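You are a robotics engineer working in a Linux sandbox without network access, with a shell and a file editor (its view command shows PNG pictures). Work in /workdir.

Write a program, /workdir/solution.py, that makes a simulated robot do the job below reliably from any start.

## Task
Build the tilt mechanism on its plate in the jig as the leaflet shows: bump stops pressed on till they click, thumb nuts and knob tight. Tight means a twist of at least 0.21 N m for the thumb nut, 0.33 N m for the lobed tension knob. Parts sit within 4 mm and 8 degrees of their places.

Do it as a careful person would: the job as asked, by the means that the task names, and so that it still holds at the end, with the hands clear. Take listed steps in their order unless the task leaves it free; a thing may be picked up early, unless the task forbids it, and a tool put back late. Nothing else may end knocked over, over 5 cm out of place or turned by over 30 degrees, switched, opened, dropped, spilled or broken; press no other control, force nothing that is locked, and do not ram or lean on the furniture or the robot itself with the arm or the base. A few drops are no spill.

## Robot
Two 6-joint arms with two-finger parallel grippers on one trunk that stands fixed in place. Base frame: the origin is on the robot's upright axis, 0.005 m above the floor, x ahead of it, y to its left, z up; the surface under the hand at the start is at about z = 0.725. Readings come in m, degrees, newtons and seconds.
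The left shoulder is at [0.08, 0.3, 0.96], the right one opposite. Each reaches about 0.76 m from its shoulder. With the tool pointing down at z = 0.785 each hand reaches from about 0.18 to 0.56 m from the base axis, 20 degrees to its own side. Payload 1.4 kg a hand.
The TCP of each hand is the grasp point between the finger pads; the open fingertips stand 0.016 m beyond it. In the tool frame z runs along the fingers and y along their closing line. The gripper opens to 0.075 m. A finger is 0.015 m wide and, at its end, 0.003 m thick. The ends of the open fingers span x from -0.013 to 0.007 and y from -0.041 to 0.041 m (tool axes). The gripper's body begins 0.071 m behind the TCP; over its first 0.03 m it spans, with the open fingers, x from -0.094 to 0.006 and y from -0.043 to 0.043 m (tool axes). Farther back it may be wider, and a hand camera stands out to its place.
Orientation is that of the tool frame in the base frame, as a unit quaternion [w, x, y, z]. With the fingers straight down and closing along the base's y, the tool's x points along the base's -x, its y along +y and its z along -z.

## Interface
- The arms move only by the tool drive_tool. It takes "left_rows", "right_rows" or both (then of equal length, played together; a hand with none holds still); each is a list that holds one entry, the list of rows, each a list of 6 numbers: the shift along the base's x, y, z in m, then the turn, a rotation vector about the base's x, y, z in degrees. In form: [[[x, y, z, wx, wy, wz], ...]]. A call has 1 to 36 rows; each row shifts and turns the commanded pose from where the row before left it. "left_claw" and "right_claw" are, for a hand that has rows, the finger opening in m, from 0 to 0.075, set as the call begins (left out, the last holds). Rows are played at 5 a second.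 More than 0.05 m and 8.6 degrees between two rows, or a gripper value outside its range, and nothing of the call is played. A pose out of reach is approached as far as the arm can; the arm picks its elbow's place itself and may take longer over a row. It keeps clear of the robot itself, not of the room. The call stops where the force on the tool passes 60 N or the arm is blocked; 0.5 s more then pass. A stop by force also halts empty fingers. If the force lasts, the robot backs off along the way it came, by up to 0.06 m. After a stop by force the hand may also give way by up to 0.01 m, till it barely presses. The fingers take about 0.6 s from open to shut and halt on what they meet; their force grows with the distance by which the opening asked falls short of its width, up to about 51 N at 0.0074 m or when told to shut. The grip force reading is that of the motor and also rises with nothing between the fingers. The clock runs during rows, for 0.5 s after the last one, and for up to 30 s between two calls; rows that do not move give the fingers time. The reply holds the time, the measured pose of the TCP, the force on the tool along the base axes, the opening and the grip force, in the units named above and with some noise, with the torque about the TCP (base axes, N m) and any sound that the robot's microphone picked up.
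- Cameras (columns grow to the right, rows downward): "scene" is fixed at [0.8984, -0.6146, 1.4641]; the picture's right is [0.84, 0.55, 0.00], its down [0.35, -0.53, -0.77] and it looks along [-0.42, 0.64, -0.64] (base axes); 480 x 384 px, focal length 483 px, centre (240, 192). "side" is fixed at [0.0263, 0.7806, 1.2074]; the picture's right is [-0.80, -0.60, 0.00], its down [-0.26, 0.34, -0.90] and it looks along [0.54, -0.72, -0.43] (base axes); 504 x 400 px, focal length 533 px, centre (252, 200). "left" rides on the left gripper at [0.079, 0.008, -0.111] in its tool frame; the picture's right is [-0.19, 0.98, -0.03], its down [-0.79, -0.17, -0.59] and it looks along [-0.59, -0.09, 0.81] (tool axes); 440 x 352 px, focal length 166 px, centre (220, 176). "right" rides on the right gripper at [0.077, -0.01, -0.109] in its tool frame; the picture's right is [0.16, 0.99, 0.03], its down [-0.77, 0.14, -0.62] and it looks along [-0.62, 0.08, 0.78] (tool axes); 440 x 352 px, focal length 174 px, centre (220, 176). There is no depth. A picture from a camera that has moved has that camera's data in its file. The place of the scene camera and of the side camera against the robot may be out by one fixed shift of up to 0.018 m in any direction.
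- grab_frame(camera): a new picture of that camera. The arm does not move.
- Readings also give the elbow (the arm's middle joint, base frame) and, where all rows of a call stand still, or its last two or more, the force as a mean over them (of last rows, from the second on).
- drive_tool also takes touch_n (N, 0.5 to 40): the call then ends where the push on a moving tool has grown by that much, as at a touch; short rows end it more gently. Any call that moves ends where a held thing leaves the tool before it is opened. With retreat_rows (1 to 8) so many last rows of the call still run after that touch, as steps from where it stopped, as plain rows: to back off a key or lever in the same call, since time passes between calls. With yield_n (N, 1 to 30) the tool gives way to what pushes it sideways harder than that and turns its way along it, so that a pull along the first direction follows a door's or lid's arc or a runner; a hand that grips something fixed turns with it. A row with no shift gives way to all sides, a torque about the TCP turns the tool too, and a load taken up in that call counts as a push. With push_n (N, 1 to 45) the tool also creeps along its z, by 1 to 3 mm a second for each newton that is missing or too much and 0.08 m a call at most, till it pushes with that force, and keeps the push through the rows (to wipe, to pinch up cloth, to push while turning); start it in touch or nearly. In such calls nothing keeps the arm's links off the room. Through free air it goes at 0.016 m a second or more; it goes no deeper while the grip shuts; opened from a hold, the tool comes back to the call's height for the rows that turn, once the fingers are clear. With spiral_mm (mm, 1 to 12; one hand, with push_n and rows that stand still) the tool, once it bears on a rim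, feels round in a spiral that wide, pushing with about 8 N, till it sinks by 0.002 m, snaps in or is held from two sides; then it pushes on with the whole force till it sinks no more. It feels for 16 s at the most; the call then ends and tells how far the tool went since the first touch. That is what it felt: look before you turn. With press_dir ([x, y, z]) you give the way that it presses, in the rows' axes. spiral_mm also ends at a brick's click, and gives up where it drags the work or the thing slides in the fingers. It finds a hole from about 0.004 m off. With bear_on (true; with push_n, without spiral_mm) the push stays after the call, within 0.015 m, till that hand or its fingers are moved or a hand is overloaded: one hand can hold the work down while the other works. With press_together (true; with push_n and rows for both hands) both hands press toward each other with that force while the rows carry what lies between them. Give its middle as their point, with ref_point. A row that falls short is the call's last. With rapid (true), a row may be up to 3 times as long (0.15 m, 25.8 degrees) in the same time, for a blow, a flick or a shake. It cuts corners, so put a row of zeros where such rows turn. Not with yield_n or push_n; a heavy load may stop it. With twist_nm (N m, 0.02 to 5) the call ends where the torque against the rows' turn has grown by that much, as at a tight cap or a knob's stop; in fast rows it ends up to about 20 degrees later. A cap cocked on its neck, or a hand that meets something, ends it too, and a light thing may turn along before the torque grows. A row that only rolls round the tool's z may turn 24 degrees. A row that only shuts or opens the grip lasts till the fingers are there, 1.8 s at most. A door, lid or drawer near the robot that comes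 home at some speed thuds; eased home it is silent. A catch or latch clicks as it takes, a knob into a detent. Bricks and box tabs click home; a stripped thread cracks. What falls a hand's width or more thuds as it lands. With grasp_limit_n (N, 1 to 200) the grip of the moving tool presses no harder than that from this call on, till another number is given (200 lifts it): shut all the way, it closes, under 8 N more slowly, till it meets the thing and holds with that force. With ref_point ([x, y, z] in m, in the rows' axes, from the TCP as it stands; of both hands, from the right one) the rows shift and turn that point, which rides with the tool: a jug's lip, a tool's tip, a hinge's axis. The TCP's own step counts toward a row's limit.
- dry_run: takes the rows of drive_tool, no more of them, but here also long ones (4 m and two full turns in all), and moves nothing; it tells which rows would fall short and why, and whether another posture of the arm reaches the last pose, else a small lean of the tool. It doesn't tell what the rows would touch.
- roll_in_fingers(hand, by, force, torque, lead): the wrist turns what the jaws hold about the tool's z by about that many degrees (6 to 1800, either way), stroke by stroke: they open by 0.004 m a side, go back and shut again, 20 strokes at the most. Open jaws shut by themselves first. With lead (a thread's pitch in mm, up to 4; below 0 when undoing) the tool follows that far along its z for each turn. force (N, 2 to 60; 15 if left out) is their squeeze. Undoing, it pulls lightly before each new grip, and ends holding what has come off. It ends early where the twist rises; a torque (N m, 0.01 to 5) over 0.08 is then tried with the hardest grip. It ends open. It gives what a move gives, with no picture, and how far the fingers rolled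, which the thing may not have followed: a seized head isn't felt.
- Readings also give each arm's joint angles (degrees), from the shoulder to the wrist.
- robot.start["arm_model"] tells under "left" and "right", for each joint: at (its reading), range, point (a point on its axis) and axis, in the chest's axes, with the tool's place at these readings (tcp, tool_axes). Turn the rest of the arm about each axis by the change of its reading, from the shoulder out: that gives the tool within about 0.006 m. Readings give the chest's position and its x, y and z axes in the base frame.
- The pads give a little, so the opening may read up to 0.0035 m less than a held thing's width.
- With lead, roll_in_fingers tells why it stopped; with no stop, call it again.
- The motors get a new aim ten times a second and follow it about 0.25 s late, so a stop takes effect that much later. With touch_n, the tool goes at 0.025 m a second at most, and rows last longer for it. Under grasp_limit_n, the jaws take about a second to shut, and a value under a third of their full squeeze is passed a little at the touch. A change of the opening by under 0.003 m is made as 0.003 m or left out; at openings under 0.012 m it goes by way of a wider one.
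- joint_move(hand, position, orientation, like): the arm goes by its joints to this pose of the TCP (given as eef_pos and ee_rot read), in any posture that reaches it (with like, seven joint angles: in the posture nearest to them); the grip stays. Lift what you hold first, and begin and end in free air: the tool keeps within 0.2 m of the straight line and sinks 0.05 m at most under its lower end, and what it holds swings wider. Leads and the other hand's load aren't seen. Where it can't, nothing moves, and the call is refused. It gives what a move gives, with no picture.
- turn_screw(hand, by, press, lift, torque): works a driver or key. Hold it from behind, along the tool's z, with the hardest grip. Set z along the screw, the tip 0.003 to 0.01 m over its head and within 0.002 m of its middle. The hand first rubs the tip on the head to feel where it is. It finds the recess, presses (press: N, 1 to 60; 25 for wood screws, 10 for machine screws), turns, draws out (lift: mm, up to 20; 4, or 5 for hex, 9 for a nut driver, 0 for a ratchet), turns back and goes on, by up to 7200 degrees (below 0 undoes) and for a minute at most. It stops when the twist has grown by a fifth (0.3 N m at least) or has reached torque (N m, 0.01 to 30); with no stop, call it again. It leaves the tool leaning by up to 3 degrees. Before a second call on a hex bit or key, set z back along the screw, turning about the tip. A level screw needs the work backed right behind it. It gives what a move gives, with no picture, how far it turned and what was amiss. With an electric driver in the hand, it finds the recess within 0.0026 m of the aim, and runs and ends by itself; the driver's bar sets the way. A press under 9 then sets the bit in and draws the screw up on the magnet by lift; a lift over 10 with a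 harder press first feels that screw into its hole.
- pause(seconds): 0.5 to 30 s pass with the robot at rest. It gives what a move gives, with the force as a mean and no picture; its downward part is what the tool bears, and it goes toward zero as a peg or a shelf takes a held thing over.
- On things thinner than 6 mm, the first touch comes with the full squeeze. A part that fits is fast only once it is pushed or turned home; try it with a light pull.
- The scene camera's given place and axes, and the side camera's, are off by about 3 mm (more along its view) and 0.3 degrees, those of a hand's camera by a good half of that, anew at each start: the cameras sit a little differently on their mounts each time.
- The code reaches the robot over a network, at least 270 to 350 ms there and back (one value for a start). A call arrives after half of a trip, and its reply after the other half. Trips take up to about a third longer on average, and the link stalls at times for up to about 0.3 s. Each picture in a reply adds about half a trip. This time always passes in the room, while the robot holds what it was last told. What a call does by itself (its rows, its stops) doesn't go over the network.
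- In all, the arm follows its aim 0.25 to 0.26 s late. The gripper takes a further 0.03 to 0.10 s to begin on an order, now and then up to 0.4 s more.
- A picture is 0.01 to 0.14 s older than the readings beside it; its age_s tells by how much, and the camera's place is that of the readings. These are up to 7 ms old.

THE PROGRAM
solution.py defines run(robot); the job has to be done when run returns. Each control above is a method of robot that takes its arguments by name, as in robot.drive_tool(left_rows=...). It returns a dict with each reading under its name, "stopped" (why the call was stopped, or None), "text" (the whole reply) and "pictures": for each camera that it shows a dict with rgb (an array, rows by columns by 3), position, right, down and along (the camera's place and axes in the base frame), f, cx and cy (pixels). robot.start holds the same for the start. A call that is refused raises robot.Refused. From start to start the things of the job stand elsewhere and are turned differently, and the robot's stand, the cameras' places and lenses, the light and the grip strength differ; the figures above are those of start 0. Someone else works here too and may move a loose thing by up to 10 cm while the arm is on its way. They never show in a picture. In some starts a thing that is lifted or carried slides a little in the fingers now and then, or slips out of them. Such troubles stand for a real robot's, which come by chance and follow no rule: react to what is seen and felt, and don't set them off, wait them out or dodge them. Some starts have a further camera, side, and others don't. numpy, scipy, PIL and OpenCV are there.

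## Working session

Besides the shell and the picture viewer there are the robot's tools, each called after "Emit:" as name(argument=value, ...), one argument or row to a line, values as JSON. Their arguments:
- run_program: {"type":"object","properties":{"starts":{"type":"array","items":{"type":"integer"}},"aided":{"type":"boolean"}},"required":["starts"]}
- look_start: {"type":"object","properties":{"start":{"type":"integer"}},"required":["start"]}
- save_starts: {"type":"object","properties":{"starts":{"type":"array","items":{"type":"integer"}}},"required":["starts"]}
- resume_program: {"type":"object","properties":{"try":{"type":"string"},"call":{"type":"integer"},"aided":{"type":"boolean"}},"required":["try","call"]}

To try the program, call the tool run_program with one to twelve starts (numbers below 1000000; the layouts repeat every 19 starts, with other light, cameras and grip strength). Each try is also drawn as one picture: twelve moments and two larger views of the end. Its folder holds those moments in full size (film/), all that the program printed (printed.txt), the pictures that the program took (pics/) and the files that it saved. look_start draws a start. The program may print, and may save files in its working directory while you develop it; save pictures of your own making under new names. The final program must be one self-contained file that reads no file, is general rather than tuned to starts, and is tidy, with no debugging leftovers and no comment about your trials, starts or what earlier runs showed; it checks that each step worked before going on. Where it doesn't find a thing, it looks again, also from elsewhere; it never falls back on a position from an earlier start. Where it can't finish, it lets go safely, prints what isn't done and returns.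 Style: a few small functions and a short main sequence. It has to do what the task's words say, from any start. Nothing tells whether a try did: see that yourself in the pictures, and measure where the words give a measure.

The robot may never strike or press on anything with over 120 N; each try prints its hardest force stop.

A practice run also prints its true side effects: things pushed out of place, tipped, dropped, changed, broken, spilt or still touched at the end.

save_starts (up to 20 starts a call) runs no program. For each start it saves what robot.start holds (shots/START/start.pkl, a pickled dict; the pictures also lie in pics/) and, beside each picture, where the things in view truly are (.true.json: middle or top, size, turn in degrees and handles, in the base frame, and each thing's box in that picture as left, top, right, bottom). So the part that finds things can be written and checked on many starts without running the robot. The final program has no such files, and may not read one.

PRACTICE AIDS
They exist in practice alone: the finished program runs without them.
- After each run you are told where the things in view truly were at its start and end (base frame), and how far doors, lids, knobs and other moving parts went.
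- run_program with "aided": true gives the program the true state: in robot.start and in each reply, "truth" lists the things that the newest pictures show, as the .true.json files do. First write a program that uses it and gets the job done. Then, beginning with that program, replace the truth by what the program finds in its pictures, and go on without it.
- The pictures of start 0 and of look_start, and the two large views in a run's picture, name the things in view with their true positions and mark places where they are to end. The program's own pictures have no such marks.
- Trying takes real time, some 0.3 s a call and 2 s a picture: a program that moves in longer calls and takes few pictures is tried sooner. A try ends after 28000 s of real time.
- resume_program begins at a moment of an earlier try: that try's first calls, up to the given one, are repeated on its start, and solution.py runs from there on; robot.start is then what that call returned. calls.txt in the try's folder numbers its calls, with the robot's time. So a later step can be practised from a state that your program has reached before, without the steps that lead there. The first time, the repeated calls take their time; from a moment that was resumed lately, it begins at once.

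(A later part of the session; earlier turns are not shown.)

```bash
cd /workdir && cat src/d_shape.py src/e_parts.py
```

```text
from c_view import *
# ---------------------------------------------------------------- shapes, and fitting them to pictures

def circle(count=24):
    return carry(turn(Z, np.arange(count) * 360 / count), [X / 2])[:, 0, :2]


def loft(outline, *levels):
    """A solid as a stack of counter-clockwise rings: the outline at each scale and height."""
    return np.array([np.c_[scale * np.array(outline), np.full(len(outline), z)] for scale, z in levels])


def drum(diameter, low, high, x=0, y=0):
    return loft(circle(12 if diameter < 10 else 24), (diameter, low), (diameter, high)) + [x, y, 0]


def block(xs, ys, zs):
    return loft([(xs[0], ys[0]), (xs[1], ys[0]), (xs[1], ys[1]), (xs[0], ys[1])], (1, zs[0]), (1, zs[1]))


def rod(*levels):
    return carry(turn(Y, 90), loft(circle(), *levels))


def edges_of(solid, hole):
    """Rows of a point on an edge, its direction, the normals of its two faces, its length and whether it is sharp."""
    runs = np.roll(solid, -1, 1) - solid
    up = unit(np.cross(solid[0], runs[0]).sum(0)) + 0 * solid[:1]
    sides = unit(np.cross(runs[:-1], np.diff(solid, axis=0)))
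    faces = np.r_[-up, up][:len(solid)] if hole else np.r_[-up, sides, up]
    edges = [(solid, runs, faces, faces)] if hole else [
        (solid, runs, faces[1:], faces[:-1]), (solid[:-1], np.diff(solid, axis=0), np.roll(sides, 1, 1), sides)]
    rows = []
    for start, run, first, second in np.concatenate([np.stack(edge, -2).reshape(-1, 4, 3) for edge in edges]):
        count = int(norm(run) / min(3.5 + norm(run) / 25, 10)) + 1
        if hole or np.cross(first, second) @ run > 1e-6:
            rows += [np.r_[start + (k + 0.5) / count * run, unit(run), first, second, norm(run) / count,
                           hole or first @ second < 0.6] for k in range(count)]
    return rows


class Shape:
    """Solids, the holes through them, and solids that are mostly out of sight."""

    def __init__(self, solids, holes=(), hidden=()):
        self.solids = [*solids, *hidden]
        self.corners = np.concatenate([solid.reshape(-1, 3) for solid in self.solids])
        rows = np.array(sum([edges_of(s, False) for s in solids] + [edges_of(h, True) for h in holes], []))
        self.points, self.along, self.first, self.second = np.split(rows[:, :12], 4, axis=1)
        self.length, self.sharp = rows[:, 12], rows[:, 13] > 0

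    def edges(self, poses, view):
        """The edge points that face a view: whose pose they are, their places, normals in the picture, lengths in pixels."""
        sight = carry(inv(poses), [place_of(view.pose)]) - self.points
        first, second = np.sum(sight * self.first, -1) > 0, np.sum(sight * self.second, -1) > 0
        owner, index = np.nonzero((first != second) | (first & self.sharp))
        points, along = (np.einsum("nij,nj->ni", poses[owner, :3, :3], local[index]) for local in (self.points, self.along))
        points += place_of(poses)[owner]
        run = view.project(points + along) - view.project(points)
        return owner, points, unit(run)[:, ::-1] * [1, -1], norm(run, axis=1) * self.length[index]


def find_edges(shape, pose, view, reach):
    """The shape's edge points with the pixels found for them, their normals and weights."""
    _, points, normals, length = shape.edges(pose[None], view)
    pixels = view.project(points)
    keep = view.shows(pixels) & (view.depth(points) > 30)
    points, normals, pixels, weights = points[keep], normals[keep], pixels[keep], (np.minimum(length, 3) / 3)[keep]
    if not keep.any():
        return points, pixels, normals, weights, weights
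    offsets, steps = edge_profiles(view.rgb, pixels, normals, reach)
    offsets, heights = strongest(offsets, norm(steps, axis=-1), reach)
    return points, pixels + normals * offsets[:, None], normals, weights, heights ** 2 / (heights ** 2 + 25 ** 2)


def fit_shape(shape, pose, views, cover, reaches=(3, 2, 1.5, 1.5), expected=None):
    """Move a shape onto its edges in the views; cover tells how far it may be from where it is expected.

    Returns the pose, the pictures' information on it and the share of edges that were found.
    """
    expected = pose if expected is None else expected
    for reach in reaches:
        found = [(view, *find_edges(shape, pose, view, reach)) for view in views]
        start, spread = pose, max(reach / 4, 0.4)
        for _ in range(3):
            weight, pull, agree, total = np.zeros((6, 6)), inv(cover) @ step_between(expected, pose), 0, 1e-9
            for view, points, pixels, normals, share, clear in found:
                points = carry(pose @ inv(start), points)
                miss = np.sum((view.project(points) - pixels) * normals, 1)
                slopes = view.slopes(points, normals)
                slopes = np.c_[slopes, np.radians(np.cross(points - place_of(pose), slopes))]
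                trust = share * clear / (spread ** 2 + miss ** 2)
                weight += slopes.T @ (slopes * trust[:, None])
                pull += slopes.T @ (trust * miss)
                agree, total = agree + np.sum(share * clear * (np.abs(miss) < 0.8)), total + share.sum()
            pose = stepped(pose, -np.linalg.solve(weight + inv(cover), pull))
    return pose, weight, agree / total
from d_shape import *
# ---------------------------------------------------------------- the jig and the parts

STUDS = [(28, 88), (-28, 88), (28, -80), (-28, -80)]
LONG_STUD = (0, -32)
THIN_PEGS, THICK_PEGS = [(74, y) for y in (172, 218, 264, 310)], [(20, 215), (90, -170), (91, -235), (95, -310)]
LONG_STUD_SOLID = drum(8, 0, 99, *LONG_STUD)
FIXTURES = [
    loft(BOARD, (1, TABLE), (1, 0)), loft(PLATE, (1, 0), (1, PLATE_TOP)), LONG_STUD_SOLID, drum(6, 0, 15, 0, 32),
    *[drum(6, 0, 47, *stud) for stud in STUDS],
    *[drum(6, 0, 14, x, -32) for x in (-30, 30)],
    *[block((x - 10, x + 10), (-12, 20), (0, 10)) for x in (-30, 30)],
    *[block((x - 2, x + 2), (46, 66), (0, 28)) for x in (-30, 70)],
    *[block((-49, 49), (y - 7, y + 7), (0, 7)) for y in (-128, 128)],
    *[block((x - 7, x + 7), (y - 12, y + 12), (0, 7)) for x in (-92, 92) for y in (-104, 90)],
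    *[drum(6, 0, 12, *peg) for peg in THIN_PEGS], *[drum(12, 0, 15, *peg) for peg in THICK_PEGS],
    *[block((x - 4, x + 4), (y - 12, y + 12), (0, 22)) for x, y in ((-68, 296), (-11, 296), (-50, 365), (60, 365))],
    *[block((-36, 36), (y - 4, y + 4), (0, 12)) for y in (-216, -316)], block((-24, -16), (334, 342), (0, 18))]


def spins(count, span=360):
    return turn(Z, np.arange(count) * span / count)


SPINS, HALF_TURNS, ON_SIDE, ON_HEAD = spins(24), spins(2), turn(Y, 90), turn(Y, 180)
# Colours against the table's: the least and most of ln(red / green), ln(green / blue) and ln(brightness).
RED = [(0.5, 0.1, -1.5), (1.5, 3, 0.3)]
BRASS = [(0.1, 0.45, -2), (0.55, 3, 0.6)]
BLUE = [(-1.5, -1, -1.8), (0.05, -0.15, 0)]
WHITE = [(-0.05, -0.07, -0.55), (0.11, 0.15, 0.7)]
BLACK = [(-0.15, -0.15, -2.5), (0.2, 0.25, -0.75)]
SLATE = [(-0.12, -0.16, -1.2), (0.04, 0.02, 0.1)]
MIRROR = [(-0.06, -0.08, -1.2), (0.28, 0.45, 0.15)]


class Kind:
    """A kind of part, standing upright on its origin.

    Each grip is a closing line (None: any line across z), the point for the pads' middle and the width there.
    Its twins are the poses in which it works the same, its rests those in which it can lie on level ground.
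    """

    def __init__(self, name, colour, sure_score, shape, grips, twins, rests):
        self.name, self.colour, self.sure_score, self.shape, self.grips = name, np.array(colour), sure_score, shape, grips
        self.twins, self.round, self.reversible = twins, len(twins) >= len(SPINS), len(twins) > len(SPINS)
        self.size = np.ptp(shape.corners, axis=0)
        self.sway = min(0.55 * np.degrees(np.arctan2(self.size[:2].min(), self.size[2])), 17)
        self.middle = (shape.corners.min(0) + shape.corners.max(0)) / 2
        self.rests = self.set_down(np.concatenate(rests))

    def coloured(self, colours):
        return np.all((colours > self.colour[0]) & (colours < self.colour[1]), 1)

    def nearest_twin(self, pose, other):
        """Of the poses that are as good as this one, the most like the other."""
        twins = pose @ self.twins
        twin = twins[norm(turn_of(twins @ inv(other)), axis=1).argmin()]
        return twin @ turn(Z, self.round * turn_of(inv(twin) @ other)[2])

    def set_down(self, poses):
        """These poses, shifted so that the part's middle is over the origin and its lowest point at zero height."""
        poses = shift(-carry(poses, [self.middle])[:, 0]) @ poses
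        return shift(-carry(poses, self.shape.corners)[..., 2].min(1)[:, None] * Z) @ poses


def tube(name, colour, sure_score, width, height, bore, grip_height):
    """A round part that works either way up."""
    return Kind(name, colour, sure_score, Shape([drum(width, 0, height)], [drum(bore, 0, height)]),
                [(None, grip_height * Z, width), (None, (height - grip_height) * Z, width), (Z, height / 2 * Z, height)],
                np.r_[SPINS, SPINS @ shift(height * Z) @ ON_HEAD], [SPINS[:1], spins(12, 180) @ ON_SIDE])


SADDLE = [(-12, 0), (12, 0), (12, 22), (7.2, 22), (5.4, 18.3), (5.4, 10), (-5.4, 10), (-5.4, 18.3), (-7.2, 22), (-12, 22)]
LOBES = circle(36) * (44.6 + 3.1 * np.cos(np.arange(36) * np.pi / 3))[:, None]

STOP = Kind("bump stop", RED, 0.5, Shape([loft(circle(), (16, 0), (16, 17), (10, 21))], [drum(6.6, 0, 21)[:1]]),
            [(None, 11 * Z, 16), (Z, 10.5 * Z, 21)], SPINS, [[np.eye(4), ON_HEAD], SPINS @ ON_SIDE])
BUSH = Kind("saddle bush", WHITE, 0.45, Shape([carry(turn(Z, 90) @ turn(X, 90), loft(SADDLE, (1, -6), (1, 6)))]),
            [(Y, 16 * Z, 24), (X, 16 * Z, 12), (Z, 11 * Z, 22)], HALF_TURNS,
            [spins(12, 180), spins(12, 180) @ ON_HEAD, SPINS @ ON_SIDE, SPINS @ turn(X, 90)])
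PIN = Kind("pivot pin", MIRROR, 0.5, Shape([rod((14, -42), (14, -38), (10, -38), (10, 38), (14, 38), (14, 42))]),
           [(Y, np.array([x, 0, 1.]), 10) for x in (-5, 5)], (HALF_TURNS[:, None] @ turn(X, np.arange(-18, 19, 9))).reshape(-1, 4, 4),
           [spins(36, 180)])
SMALL_SPRING = tube("small spring", BRASS, 0.38, 12.2, 14.6, 8.5, 10)
LEVER = Kind("height lever rod", MIRROR, 0.56,
             Shape([rod((8, -45), (8, -39), (14, -39), (14, -35), (8, -35), (8, -25), (14, -25), (14, -21), (8, -21), (8, 105)),
                    block((-7, 7), (-34, -4), (-1.5, 1.5)), block((105, 139), (-10.5, 10.5), (-3, 3))]),
             [(Y, np.array([35, 0, 1.]), 8)], SPINS[:1], [spins(96)])
SLEEVE = tube("spacer sleeve", MIRROR, 0.66, 14, 30, 6.5, 21)
COVER = Kind("mechanism cover", SLATE, 0.55,
             Shape([block((-42, 42), (-99, 99), (0, 4)), drum(38, 4, 30, 0, 28)],
                   [drum(7.5, 0, 4, x, y - 4) for x, y in STUDS] + [drum(9.3, 0, 4, 0, -36), drum(28.5, 4, 30, 0, 28)[1:]]),
             [(None, np.array([0, 28, 17.]), 38)], SPINS[:1], [spins(96)])
NUT = Kind("thumb nut", BRASS, 0.55, Shape([drum(21.6, 4, 13)], [drum(6, 0, 13), drum(13, 0, 4)[:1]], [drum(13, 0, 4)]),
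           [(None, 11 * Z, 22), (None, 7 * Z, 22), (Z, 6.5 * Z, 13)], SPINS,
           [[np.eye(4), ON_HEAD], SPINS @ ON_SIDE, SPINS @ turn(Y, 43)])
TENSION_SPRING = tube("tension spring", BLUE, 0.42, 21.6, 39.5, 14.5, 28)
DISC = tube("thrust disc", WHITE, 0.66, 32, 8, 9.2, 7)
KNOB = Kind("tension knob", BLACK, 0.62, Shape([loft(LOBES, (1, 9), (1, 28), (0.82, 32))], [], [drum(25, 0, 9)]),
            [(turn(Z, angle)[:3, 0], z * Z, 43 if angle % 60 else 47.7) for z in (20, 11) for angle in range(0, 180, 30)], spins(6),
            [spins(5, 60), spins(5, 60) @ ON_HEAD, SPINS @ ON_SIDE @ turn(Z, 30)])
COVER.rests = shift(12 * Z) @ COVER.rests
COVER_PLACE = shift([0, 4, 34])

# Where the parts go, in the leaflet's order, from how far above that they first meet their seat, and the push to get them in.
Seat = namedtuple("Seat", "kind pose rim force")
SEATS = [
    *[Seat(STOP, shift([x, -32, 4]), 10, 10) for x in (30, -30)],
    *[Seat(BUSH, shift([x, 4, 4]), 6, 14) for x in (30, -30)],
    Seat(PIN, shift([0, 4, 19.5]), 11, 5),
    Seat(SMALL_SPRING, shift([0, 32, 4]), 11, 3),
    Seat(LEVER, shift([0, 56, 20.5]), 11, 4),
    *[Seat(SLEEVE, shift([*stud, 4]), 43, 5) for stud in STUDS[::-1]],
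    Seat(COVER, COVER_PLACE, 65, 6),
    *[Seat(NUT, shift([*stud, 38]), 9, 5) for stud in STUDS],
    Seat(TENSION_SPRING, shift([*LONG_STUD, 38]), 61, 3),
    Seat(DISC, shift([*LONG_STUD, 78]), 21, 3),
    Seat(KNOB, shift([*LONG_STUD, 86]), 13, 5)]
TORQUES = {NUT: 0.21, KNOB: 0.33}
HOMES = {PIN: shift([-40, 296, 19.5]), LEVER: shift([-20, 365, 19.5]), DISC: shift([90, -235, 6])}


class Part:
    def __init__(self, kind, pose, score=1):
        self.kind, self.pose, self.score, self.fitted, self.failures, self.moves = kind, pose, score, False, [], 0

    def overlaps(self, other):
        """Whether either part's middle lies in or close to the other's box; the fitted cover counts as a floor."""
        return any(np.all(np.abs(carry(inv(a.pose), b.middle) - a.kind.middle) < a.kind.size / 2 + 4)
                   for a, b in ((self, other), (other, self)) if not a.covers)

    @property
    def covers(self):
        return self.fitted and self.kind is COVER

    @property
    def sure(self):
        return self.score > self.kind.sure_score

    @property
    def lying(self):
        return 20 < tilt_of(self.pose) < 160

    @property
    def middle(self):
        return carry(self.pose, self.kind.middle)

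    @property
    def rests(self):
        """The ways in which the part can lie where it is."""
        ground = COVERED if self.middle[2] > COVERED.floor(self.middle) else BARE
        return shift([*self.middle[:2], ground.floor(self.middle)]) @ self.kind.rests

    @property
    def solids(self):
        return [carry(self.pose, solid) for solid in self.kind.shape.solids]


def solids_of(parts):
    return [solid for part in parts for solid in part.solids]


class Ground:
    """A map of the heights of the table, the jig and these solids: half mm over the table for each square mm."""
    CORNER, SIZE = np.array([-450, -720]), (1050, 1440)

    def __init__(self, solids=()):
        self.maps = {0: np.zeros(self.SIZE, np.uint16)}
        for solid in sorted([*FIXTURES, *solids], key=lambda s: s[..., 2].max()):
            rings = (solid[..., :2] - self.CORNER)[..., ::-1].round().astype(np.int32)
            outline = rings[0] if np.ptp(rings, axis=0).max() < 1 else cv2.convexHull(rings.reshape(-1, 2))
            cv2.fillPoly(self.maps[0], [outline], 2 * float(solid[..., 2].max() - TABLE))

    def height(self, points, margin=0):
        """The greatest height within the margin round each point, or the least for a margin below zero."""
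        if margin not in self.maps:
            disc = cv2.getStructuringElement(cv2.MORPH_ELLIPSE, (2 * abs(margin) + 1,) * 2)
            self.maps[margin] = (cv2.dilate if margin > 0 else cv2.erode)(self.maps[0], disc)
        rows, columns = ((points[..., k] + (0.5 - self.CORNER[k])).astype(int).clip(0, self.SIZE[k] - 1) for k in (0, 1))
        return self.maps[margin][rows, columns] / 2 + TABLE

    def floor(self, points):
        """The height without what is too narrow to stand on."""
        if "floor" not in self.maps:
            self.maps["floor"] = cv2.morphologyEx(self.maps[0], cv2.MORPH_OPEN, np.ones((25, 25)))
        return self.height(points, "floor")

    def headroom(self, poses, points, margin):
        """How far each pose could sink before one of its points comes down on something."""
        points = carry(poses, points)
        return (points[..., 2] - self.height(points, margin)).min(-1)


BARE, COVERED = Ground(), Ground(Part(COVER, COVER_PLACE).solids[:1])
```

```bash
cd /workdir && cat src/f_hand.py src/g_plan.py
```

```text
from e_parts import *
# ---------------------------------------------------------------- the hands

FADING = list(np.linspace(1, 0, 7))
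LIGHT = 2.5
ROSETTE = np.array([np.sin(5 * angle) * np.r_[np.cos(angle), np.sin(angle), 0] for angle in np.arange(1, 30) * np.pi / 30])
MOST_DROOP = np.array([0.5, 3, 2.5, 3, 2.5, 1])


def finger_solids(outline, gap):
    """A piece of both fingers, from its corners' x and z in the tool's frame and the thickness there."""
    x, z, thickness = np.array(outline, float).T
    finger = np.array([np.c_[x, 0 * x + gap / 2, z], np.c_[x, thickness + gap / 2, z]])
    return [finger, (finger * [1, -1, 1])[::-1]]


def fingers_shown(gap):
    """The fingers' ends as the hand's camera sees them, then their roots."""
    return (finger_solids([(6, -25, 10.3), (-35.6, -25, 10.3), (-6.7, 15, 2.4), (6, 15, 2.4)], gap + 0.7)
            + finger_solids([(6, -70, 32), (-100, -70, 26), (-100, -52, 26), (-40, -22, 10), (6, -22, 10)], gap))


def skin(solid, pitch):
    """Points all over a solid with four corners to a ring."""
    counts = [int(norm(np.diff(solid.reshape(2, 4, 3)[:, [0, 1, 3, 2]].reshape(2, 2, 2, 3), axis=k), axis=-1).max() / pitch) + 2
              for k in range(3)]
    shares = np.stack(np.meshgrid(*[np.linspace(0, 1, count) for count in counts]), -1).reshape(-1, 3)
    a, b, c = shares[((shares == 0) | (shares == 1)).any(1)].T
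    return np.einsum("in,jn,ijk->nk", [1 - a, a], [(1 - b) * (1 - c), (1 - b) * c, b * c, b * (1 - c)], solid)


def hand_points(gap, mount):
    """Points on the fingertips, and on the rest of the gripper and its camera, in the tool's frame."""
    tips = finger_solids([(6, -8, 7.5), (-29, -8, 7.5), (-6.5, 16, 3), (6, 16, 3)], gap)
    rest = (finger_solids([(6, -25, 11), (-45, -25, 11), (-29, -8, 7.5), (6, -8, 7.5)], gap)
            + finger_solids([(6, -62, 24), (-70, -44, 16), (-45, -25, 11), (6, -25, 11)], gap)
            + finger_solids([(-60, -66, 16), (-97, -66, 16), (-97, -54, 16), (-70, -44, 16)], gap)
            + [block((-94, 6), (-44, 44), (-76, -70)), block((0, 75), (-9, 9), (-113, -106)), block((-76, -12), (-32, 32), (-200, -76)),
               carry(mount, block((-12, 12), (-12, 12), (-12, 12)))])
    return np.concatenate([skin(s, 4) for s in tips]), np.concatenate([skin(s, 8 if s[..., 2].min() > -150 else 25) for s in rest])


def tremble(levels):
    """Leads for the joints that swing to and fro from row to row."""
    return np.outer(np.multiply(levels, (-1.0) ** np.arange(len(levels))), STICTION)


class Hand:
    """One arm with its gripper and camera; it takes and gives poses in the jig's frame.

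    The aim is the reading that is wanted, the order what the motors are told so that the soft joints get there.
    """

    def __init__(self, robot, belief, side):
        self.robot, self.belief, self.side = robot, belief, side
        self.reading = None
        self.take(robot.start)
        self.aim = self.order = self.reading
        self.droop, self.droop_doubt, self.heard = np.zeros(6), 1, ""
        self.mount = inv(self.reading) @ camera_pose(robot.start["pictures"][side])
        self.part, self.hold, self.white, self.parked, self.outlines = None, None, None, False, {}

    def take(self, reply):
        before, self.reply = self.reading, reply
        w, x, y, z = self.read("ee_rot")
        self.reading = shift(1000 * self.read("eef_pos"))
        self.reading[:3, :3] = Rotation.from_quat([x, y, z, w]).as_matrix()
        if before is not None:
            self.belief.moved(self.side, joint_angles(self.side, self.reading) - joint_angles(self.side, before))

    def read(self, name):
        return np.array(self.reply[f"{self.side}_{name}"])

    @property
    def pose(self):
        return self.belief.tool(self.side, self.reading)

    @property
    def shoulder(self):
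        return place_of(self.belief.to_jig(shift(SHOULDER[self.side])))

    @property
    def gap(self):
        return 1000 * self.read("gripper_width") / self.belief.size

    def angles(self, poses):
        """The joint angles that reach these poses, near enough for planning."""
        return joint_angles(self.side, self.belief.to_base(poses)) - self.belief.errors(self.side)[1]

    def slack(self, poses):
        """How many degrees the joint that is nearest its limit has left."""
        angles = self.angles(poses)
        return np.minimum(angles - JOINT_LOW, JOINT_HIGH - angles).min(-1)

    def points(self, gap):
        gap = round(gap * self.belief.size)
        if gap not in self.outlines:
            self.outlines[gap] = hand_points(gap, self.mount)
        return [points / self.belief.size for points in self.outlines[gap]]

    def path(self, poses, speed):
        """The aims, row by row, that lead to these poses one after the other."""
        path = [self.aim]
        for pose in poses:
            path += paced(line(self.side, path[-1], self.belief.reading(self.side, pose)), speed)
        return path[1:] or path

    def rows_to(self, angles):
        """Take the order on to these joint angles; returns the rows for that, no finer than the robot takes them."""
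        step = step_between(self.order, link_poses(self.side, angles)[-1])
        pieces = int(max(norm(step[:3]) / 49, norm(step[3:]) / 8.5)) + 1
        move, swing = (step[:3] / pieces).round(1), (step[3:] / pieces).round(2)
        self.order = stepped(self.order, pieces * np.r_[move, swing])
        return [np.r_[move / 1000, swing].tolist()] * pieces

    def follow(self, path, lead=0, gap=None, **options):
        """Play a path of aims, with the joints led on by so much more; tells whether it got through."""
        if gap is not None:
            options[f"{self.side}_claw"] = float(np.clip(gap * self.belief.size / 1000, 0, 0.075))
        angles = joint_angles(self.side, np.array(path))
        self.droop_doubt = min(self.droop_doubt + 0.03 + np.ptp(angles, axis=0).max() / 60, 2)
        self.aim, rows = path[-1], sum(map(self.rows_to, np.clip(angles + self.droop + lead, JOINT_LOW, JOINT_HIGH)), [])
        for first in range(0, len(rows), 36):
            options[f"{self.side}_rows"] = [rows[first:first + 36]]
            self.take(self.robot.drive_tool(**options))
            self.heard += str(self.reply.get("heard") or "")
            if self.reply["stopped"] or "out of reach" in self.reply["text"]:
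                self.aim = self.order = self.reading
                return False
        return True

    def go(self, *poses, speed=200, rest=0, gap=None):
        """Aim at these poses one after the other; the soft arm presses lightly on what holds it back."""
        path = self.path(poses, speed)
        return self.follow(path + path[-1:] * rest, gap=gap)

    def glide(self, path, gap=None):
        """Follow a path through free air, shake the joints loose at its end, and learn how far they droop."""
        through = self.follow(path + path[-1:] * 6, tremble([0] * (len(path) - 1) + FADING), gap)
        gain = self.droop_doubt = self.droop_doubt / (1 + self.droop_doubt)
        miss = joint_angles(self.side, self.aim) - joint_angles(self.side, self.reading)
        self.droop = np.clip(self.droop + gain * miss, -MOST_DROOP, MOST_DROOP)
        return through

    def move(self, *poses, speed=80, gap=None):
        return self.glide(self.path(poses, speed), gap)

    def home_in(self, goal, within=1.0, tries=3):
        """Move to a pose again and again till the arm comes to rest close to it."""
        for _ in range(tries):
            self.move(goal)
            miss = norm(step_between(self.pose, goal) * [1, 1, 0.6, 0.4, 0.4, 0.4])
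            if miss < within:
                break
            self.droop_doubt += miss > 2.5

    def land(self, pose, speed=12):
        """Go slowly toward a pose, trembling so that no joint sticks."""
        path = self.path([pose], speed)
        return self.follow(path + path[-1:] * 3, tremble([0.8] * len(path) + FADING[2::2]))

    def bearing(self, path, forces, direction=-Z):
        """The leads for the joints that make the tool press with these forces along a path."""
        return np.reshape(forces, (-1, 1)) * [pressing(self.side, row, direction) for row in joint_angles(self.side, np.array(path))]

    def press(self, force, radius=0, shake=1.0):
        """Bear down lightly, rub to and fro over the aim if a radius is given, and press for a moment; the light push stays on."""
        rub = list(shift(radius * ROSETTE) @ self.aim) if radius else []
        ramp = list(np.linspace(LIGHT, force, int(force / 4) + 1))
        forces = [LIGHT] * len(rub) + ramp + [force] * 3 + ramp[::-1]
        path = rub + [self.aim] * (len(forces) - len(rub))
        return self.follow(path, self.bearing(path, forces) + tremble([shake] * (len(path) - 1) + [0]))

    def find_fingers(self, picture, mount):
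        shape = Shape(fingers_shown(self.gap * self.belief.size)[:2])
        shape.sharp[:], shape.length[shape.points[:, 2] < -20] = False, 0
        view = View(picture, scaled(self.belief.seat(self.side, mount), self.belief.size))
        pose, weight, agree = fit_shape(shape, np.eye(4), [view], np.diag([3, 3, 3, .01, .01, .01]) ** 2, (6, 4, 3, 2, 1.5))
        if agree > 0.6:
            self.belief.learn_seat(self.side, mount, place_of(pose), weight[:3, :3] / 4)

    def look(self, clutter):
        """Take a picture and learn from the open fingers in it, and from the jig where the clutter leaves it free."""
        picture = self.robot.grab_frame(camera=self.side)["pictures"][self.side]
        belief, mount = self.belief, inv(self.reading) @ camera_pose(picture)
        if self.gap > 65:
            self.find_fingers(picture, mount)
        pose, slope = belief.expect(self.side, self.reading, mount)
        fingers = [carry(self.pose, solid / belief.size) for solid in fingers_shown(self.gap * belief.size)]
        view = View(picture, pose).without(fingers)
        seen, cover = view.without(clutter), slope @ belief.cover @ slope.T
        weight, view.agree = track_jig(seen, cover + slope[:, :4] @ np.diag([4, 4, 0, 0.3]) @ slope[:, :4].T)
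        miss = view.miss = step_between(pose, seen.pose)
        if view.agree >= 25:
            if miss @ inv(np.eye(6) + weight @ cover) @ weight @ miss > 40:
                belief.doubt_jig(norm(miss[:2]))
            belief.learn(self.side, self.reading, mount, seen.pose, weight)
        view.hand, view.pose = self, self.pose @ belief.seat(self.side, mount)
        return view
from f_hand import *
# ---------------------------------------------------------------- choosing how to move a part

PAD = 8 * Z
LEANS, HEADINGS = np.r_[-40:44:4., 44:66:2.], np.arange(-180, 180, 12.)
ATTITUDES = tool_pose(0 * Z, *np.meshgrid(HEADINGS, LEANS)).reshape(-1, 4, 4)
Way = namedtuple("Way", "cost hand grasp width hold goal", defaults=[np.inf] + [None] * 5)
# How far the closing fingers swivel a part, and how far their pads sit off its middle; a set is used if those before give no way.
ROUGHNESS = [[(0, 0)], [(0, -4), (0, 4), (-20, 0), (20, 0)], [(angle, offset) for angle in (0, -20, 20, -38, 38) for offset in (-8, -4, 0, 6)]]


def cheapest(ways):
    return min(ways, key=lambda way: way.cost, default=Way())


def lean_of(tool):
    return 180 - tilt_of(tool)


def grasps(kind, pose):
    """For each grip the tool poses round a part, and the width that they meet."""
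    for line, point, width in kind.grips:
        axis, headings, slant = pose[:3, :3] @ (Z if line is None else line), HEADINGS, np.eye(4)
        if line is None and abs(axis[2]) < 0.99:
            headings = heading_of(axis) + np.array([0, 180])
        elif line is not None:
            headings, slant = heading_of(axis) + np.array([90, -90]), turn(unit(np.cross(axis, Z)), np.degrees(np.arcsin(axis[2].clip(-1, 1))))
        if tilt_of(slant) < 40:
            tools = tool_pose(0 * Z, *np.meshgrid(headings, LEANS)).reshape(-1, 4, 4)
            yield shift(carry(pose, point)) @ slant @ tools @ shift(-PAD), width


def strain(hand, tools):
    """What speaks against these tool poses for the arm; infinite where they or the room above them are out of reach."""
    slack, elbow = np.minimum(hand.slack(tools), hand.slack(raised(tools, 40)) + 2), hand.angles(tools)[..., 2]
    return np.where(slack < 4, np.inf, np.maximum(25 - slack, 0) ** 2 / 200 + np.maximum(65 - elbow, 0) ** 2 / 700)


def clearance(hand, ground, tools, gap):
    """How far the hand could sink from these poses, and a cost for things that stand close by."""
    tips, rest = hand.points(gap)
    room = np.minimum(ground.headroom(tools, tips, 1) - 1.5, ground.headroom(tools, rest, 3) - 2)
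    near = [ground.headroom(tools, points, margin) - np.minimum(room, 0) for points, margin in ((tips, 4), (rest, 9))]
    return room, np.clip(-near[0] / 3, 0, 1.5) + np.clip(-near[1] / 5, 0, 1.5)


def opening(hand, ground, tool, width):
    """The widest useful opening of the fingers for which there is room at this pose."""
    gaps = width + np.array([24, 18, 12, 8])
    rooms, crowds = np.array([clearance(hand, ground, tool, gap) for gap in gaps]).T
    return gaps[np.argmin(crowds + np.maximum(-rooms, 0) + np.arange(4) / 4)]


def picks(hand, ground, kind, pose, offset):
    """The ways in which a hand can take a part; the pads sit off the middle by the offset, or more on a wide part."""
    ways = []
    for tools, width in grasps(kind, pose):
        tools = shift(offset * max(width / 22, 1) * np.cross(tools[:, :3, 1], Z)) @ tools
        costs = strain(hand, tools) + (lean_of(tools) / 40) ** 2
        tools, costs = tools[costs < np.inf], costs[costs < np.inf]
        room, crowd = clearance(hand, ground, tools, width + 10)
        lifts = np.maximum(-room, 0)
        bites = np.abs(tools[:, 2, :3]) @ [6, 0, 8] - lifts
        ways += [Way(cost, hand, tool, width, inv(tool) @ pose)
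                 for cost, tool in zip((costs + crowd + lifts / 5)[bites > 3], raised(tools, lifts)[bites > 3])]
    return ways


def placing(way, ground, goals, costs, bound):
    """The way with the best of these goals for its part; none if it costs over the bound."""
    tools, best = goals @ inv(way.hold), Way(bound)
    costs = way.cost + costs + strain(way.hand, tools) + (lean_of(tools) / 40) ** 2 + np.where(lean_of(tools) > 72, np.inf, 0)
    for some in np.array_split(np.argsort(costs), len(costs) // 60 + 1)[:12]:
        if costs[some[0]] < best.cost:
            rooms, crowds = np.array([clearance(way.hand, ground, tools[some], way.width + more) for more in (0, 8)]).swapaxes(0, 1)
            totals = np.where(rooms.min(0) < -1, np.inf, costs[some] + crowds.mean(0))
            if totals.min() < best.cost:
                best = way._replace(cost=totals.min(), goal=goals[some[totals.argmin()]])
    return best


def best_way(ways, ground, kind, goals_for):
    """The cheapest of these picks together with a placing; goals_for gives the goals and their costs for a hand and hold."""
    best, tried = Way(), set()
    for way in ways:
        likeness = way.hand, way.width, *(way.hold[:3, 2:] if kind.round else way.hold).round(1).ravel()
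        if way.cost < best.cost and likeness not in tried:
            tried.add(likeness)
            goals, costs = goals_for(way.hand, way.hold)
            if len(goals):
                best = cheapest([best, placing(way, ground, goals, costs, best.cost)])
    return best


def stroke(hand, ground, seat):
    """The longest run of poses through which the upright tool can turn a threaded part clockwise, by whole lobes if it has any."""
    _, point, width = seat.kind.grips[0]
    place = carry(seat.pose, point + PAD + 3 * Z)
    tools = tool_pose(place, heading_of(place - hand.shoulder) + np.arange(120, -121, -6), np.zeros(41))
    free = (hand.slack(tools) > 5) & (hand.angles(tools)[:, 2] > 45) & (clearance(hand, ground, tools, width + 12)[1] < 1)
    runs = [run[free[run]] for run in np.split(np.arange(41), np.flatnonzero(~free))]
    run = max(runs, key=len)
    return tools[run if seat.kind.round else run[:(len(run) - 1) // 10 * 10 + 1]]


def poke(hand, ground, place):
    """A nearly upright pose with the shut fingertips on this place, in which a hard push loads the wrist least."""
    tools = shift(place) @ ATTITUDES[lean_of(ATTITUDES) < 5] @ shift(-16.5 * Z)
    loads = np.array([np.abs(pressing(hand.side, angles)[3:]).max() for angles in hand.angles(tools)])
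    room, crowd = clearance(hand, ground, tools, 0)
    return tools[np.argmin(strain(hand, tools) + crowd + np.maximum(-room, 0) + 20 * loads)]


def onto(seat, ground):
    """Goals on a seat.

    The tool had better stand upright, and must do so to turn a thread, which also takes a long stroke.
    The cover tips in the fingers unless they close along its length.
    """
    goals, strokes = seat.pose @ seat.kind.twins, {}
    most_lean = 9 if seat.kind in TORQUES else 42

    def goals_for(hand, hold):
        leans = lean_of(goals @ inv(hold)) / most_lean
        costs = np.where(leans < 1, 8 * leans ** 2, np.inf) + (seat.kind is COVER) * 12 * hold[1, 0] ** 2
        if seat.kind not in TORQUES:
            return goals, costs
        if hand not in strokes:
            strokes[hand] = len(stroke(hand, ground, seat))
        return goals, costs + ((18 / strokes[hand]) ** 4 if strokes[hand] > 9 else np.inf)
    return goals_for


def free_spots(hands, ground, kind):
    """Level places with room for a part, and a cost for the things round them."""
    spots = plan_points(np.arange(-320, 200, 15.), np.arange(-440, 440, 15.), 0).reshape(-1, 3)
    spots[:, 2] = ground.height(spots)
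    radius = int(kind.size[:2].max() / 2)
    free = (ground.height(spots, radius + 14) == ground.height(spots, -radius - 8)) & np.isin(spots[:, 2], (0, TABLE))
    ahead = place_of(hands[0].belief.to_base(shift(spots)))[:, 0]
    by_lever = (np.abs(spots[:, 0] - 110) < 55 + radius) & (np.abs(spots[:, 1] - 56) < 35 + radius)
    spots = spots[free & ~by_lever & (ahead > 250) & (ahead < 560)]
    crowd = sum(np.clip(ground.height(spots, radius + more) - spots[:, 2], 0, 30) / 50 for more in (25, 45))
    return spots, crowd + 3 * (spots[:, 2] < 0)


def ease(hand, ground, places, lean):
    """What speaks against reaching out to these places with the tool at this lean."""
    tools = tool_pose(places + 20 * Z, heading_of(places - hand.shoulder), lean + 0 * places[:, 0])
    return strain(hand, tools) + np.clip(-clearance(hand, ground, tools, 30)[0], 0, 2 + lean / 10)


def aside(kind, spots, spot_costs, outward=None, dead_ends=()):
    """Goals on many of the cheapest spots and a few others.

    The part stands there, or else it lies unlike in the dead ends and with its top against the spot's outward direction.
    """
    some = np.argsort(spot_costs)[np.unique((np.linspace(0, 0.99, 80) ** 2 * len(spots)).astype(int))]
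    lying = outward is not None
    ups = (kind.rests[kind.rests[:, 2, 2] < 0.5] if lying else kind.twins)[:, 2, :3]
    ups = np.unique(carry(kind.twins[:len(SPINS)], ups).reshape(-1, 3).round(4), axis=0)

    def goals_for(hand, hold):
        poses = ATTITUDES @ hold
        off = np.degrees(np.arccos((poses[:, 2, :3] @ ups.T).max(1).clip(-1, 1)))
        off = np.minimum(off, np.abs(tilt_of(poses) - 90)) if lying and kind.round else off
        poses, off = kind.set_down(poses[off < kind.sway]), off[off < kind.sway]
        drops = np.maximum(1 - carry(poses @ inv(hold), np.concatenate(hand.points(20)))[..., 2].min(1), 0)
        poses, costs = raised(poses, drops), 3 * (off / kind.sway) ** 2 + np.where(drops < 1 + 4 * lying, drops / 2, np.inf)
        costs = spot_costs[some, None] + costs + sum(20 * likeness_of(poses, end) for end in dead_ends)
        if lying:
            facing = outward[some] @ poses[:, :3, 2].T
            costs = costs + 8 * (1 - np.abs(facing) if kind.reversible else 1 + facing) + 25 * (tilt_of(poses) > 135)
        return (shift(spots[some])[:, None] @ poses).reshape(-1, 4, 4), costs.ravel()
    return goals_for


def likeness_of(poses, other):
    return np.exp(-np.sum((poses - other)[..., :3, :3] ** 2, (-1, -2)))


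def all_picks(hands, ground, part, roughness=ROUGHNESS[0]):
    """The picks of both hands, the best first; those like one that has failed on this part cost more."""
    ways = []
    for angle, offset in roughness:
        pose = shift(part.middle) @ turn(Z, angle) @ shift(-part.middle) @ part.pose
        for way in sum((picks(hand, ground, part.kind, pose, offset) for hand in hands), []):
            doubt = abs(angle) / 15 + (offset / 4) ** 2 + sum(2.5 * likeness_of(way.grasp, failure) for failure in part.failures)
            ways.append(way._replace(cost=way.cost + doubt))
    return sorted(ways, key=lambda way: way.cost)


def upright_way(hands, rest, part, seat, ways):
    """The best of these picks that ends on the seat, or else where the part stands better; tells also which of the two."""
    direct = best_way(ways, rest, part.kind, onto(seat, rest)) if seat else Way()
    if direct.cost < 6 or part.kind in (COVER, LEVER, PIN) or not ways:
        return direct, True
    spots, costs = free_spots(hands, rest, part.kind)
    at_seat = [best_way(all_picks([hand], rest, Part(part.kind, seat.pose)), rest, part.kind, onto(seat, rest)).cost
               if seat else 0 for hand in hands]
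    onward = np.min([ease(hand, rest, spots, 0) + cost for hand, cost in zip(hands, at_seat)], 0) - min(*at_seat, 99)
    standing = best_way(ways, rest, part.kind, aside(part.kind, spots, costs + onward.clip(0, 12)))
    return (direct, True) if direct.cost < standing.cost + 4 + 2 * part.moves else (standing, False)


def lying_way(hands, rest, part, seat, ways):
    """The best of these picks that lays the part down so that the next move can stand it up."""
    spots, costs = free_spots(hands, rest, part.kind)
    eases = np.array([ease(hand, rest, spots, 48) for hand in hands])
    outward, tried = unit((spots - np.array([hand.shoulder for hand in hands])[eases.argmin(0)]) * [1, 1, 0]), []
    for _ in range(6):
        goals_for = aside(part.kind, spots, costs + 2 * eases.min(0).clip(0, 12), outward, [way.goal for way in tried])
        way = best_way(ways, rest, part.kind, goals_for)
        laid = Part(part.kind, way.goal)
        if not way.hand or upright_way(hands, rest, laid, seat, all_picks(hands, rest, laid))[0].hand:
            return way
        tried.append(way)
    return tried[part.moves % 6]


def raking_way(hands, rest, part):
    """From which pose to which the nearer hand, rolled on its side to reach farthest, can rake in a part that lies far off."""
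    hand = min(hands, key=lambda hand: norm(part.middle - hand.shoulder))
    outward = (part.middle - hand.shoulder) * [1, 1, 0]
    tools = np.array([tool_pose(part.middle + beyond * unit(outward), heading_of(outward) - roll / 6, lean) @ turn(Z, roll)
                      for beyond, lean, roll in product(range(5, -20, -5), range(56, 76, 2), (90, -90))])
    tools = raised(tools, -Ground(part.solids).headroom(tools, hand.points(0)[0], 0))
    for tool in tools[(hand.slack(tools) > 0) & (norm(outward) > 680)]:
        sweep = shift(np.outer(np.arange(0, -91, -15), unit(outward))) @ tool
        if clearance(hand, rest, sweep, 0)[0].min() > 0:
            return Way(0, hand, sweep[0], goal=sweep[-1])
    return Way()


def plan(hands, rest, part, seat=None):
    """The next move of a part toward its seat, and whether it ends there. With no seat, the part is only to be stood up."""
    plans = []
    for roughness in ROUGHNESS:
        ways = all_picks(hands, rest, part, roughness)
        way, last = upright_way(hands, rest, part, seat, ways)
        if not way.hand and not last:
            way = lying_way(hands, rest, part, seat, ways)
        plans.append((way, last))
        if way.cost < 25:
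            break
    return min(plans, key=lambda pair: pair[0].cost)
```

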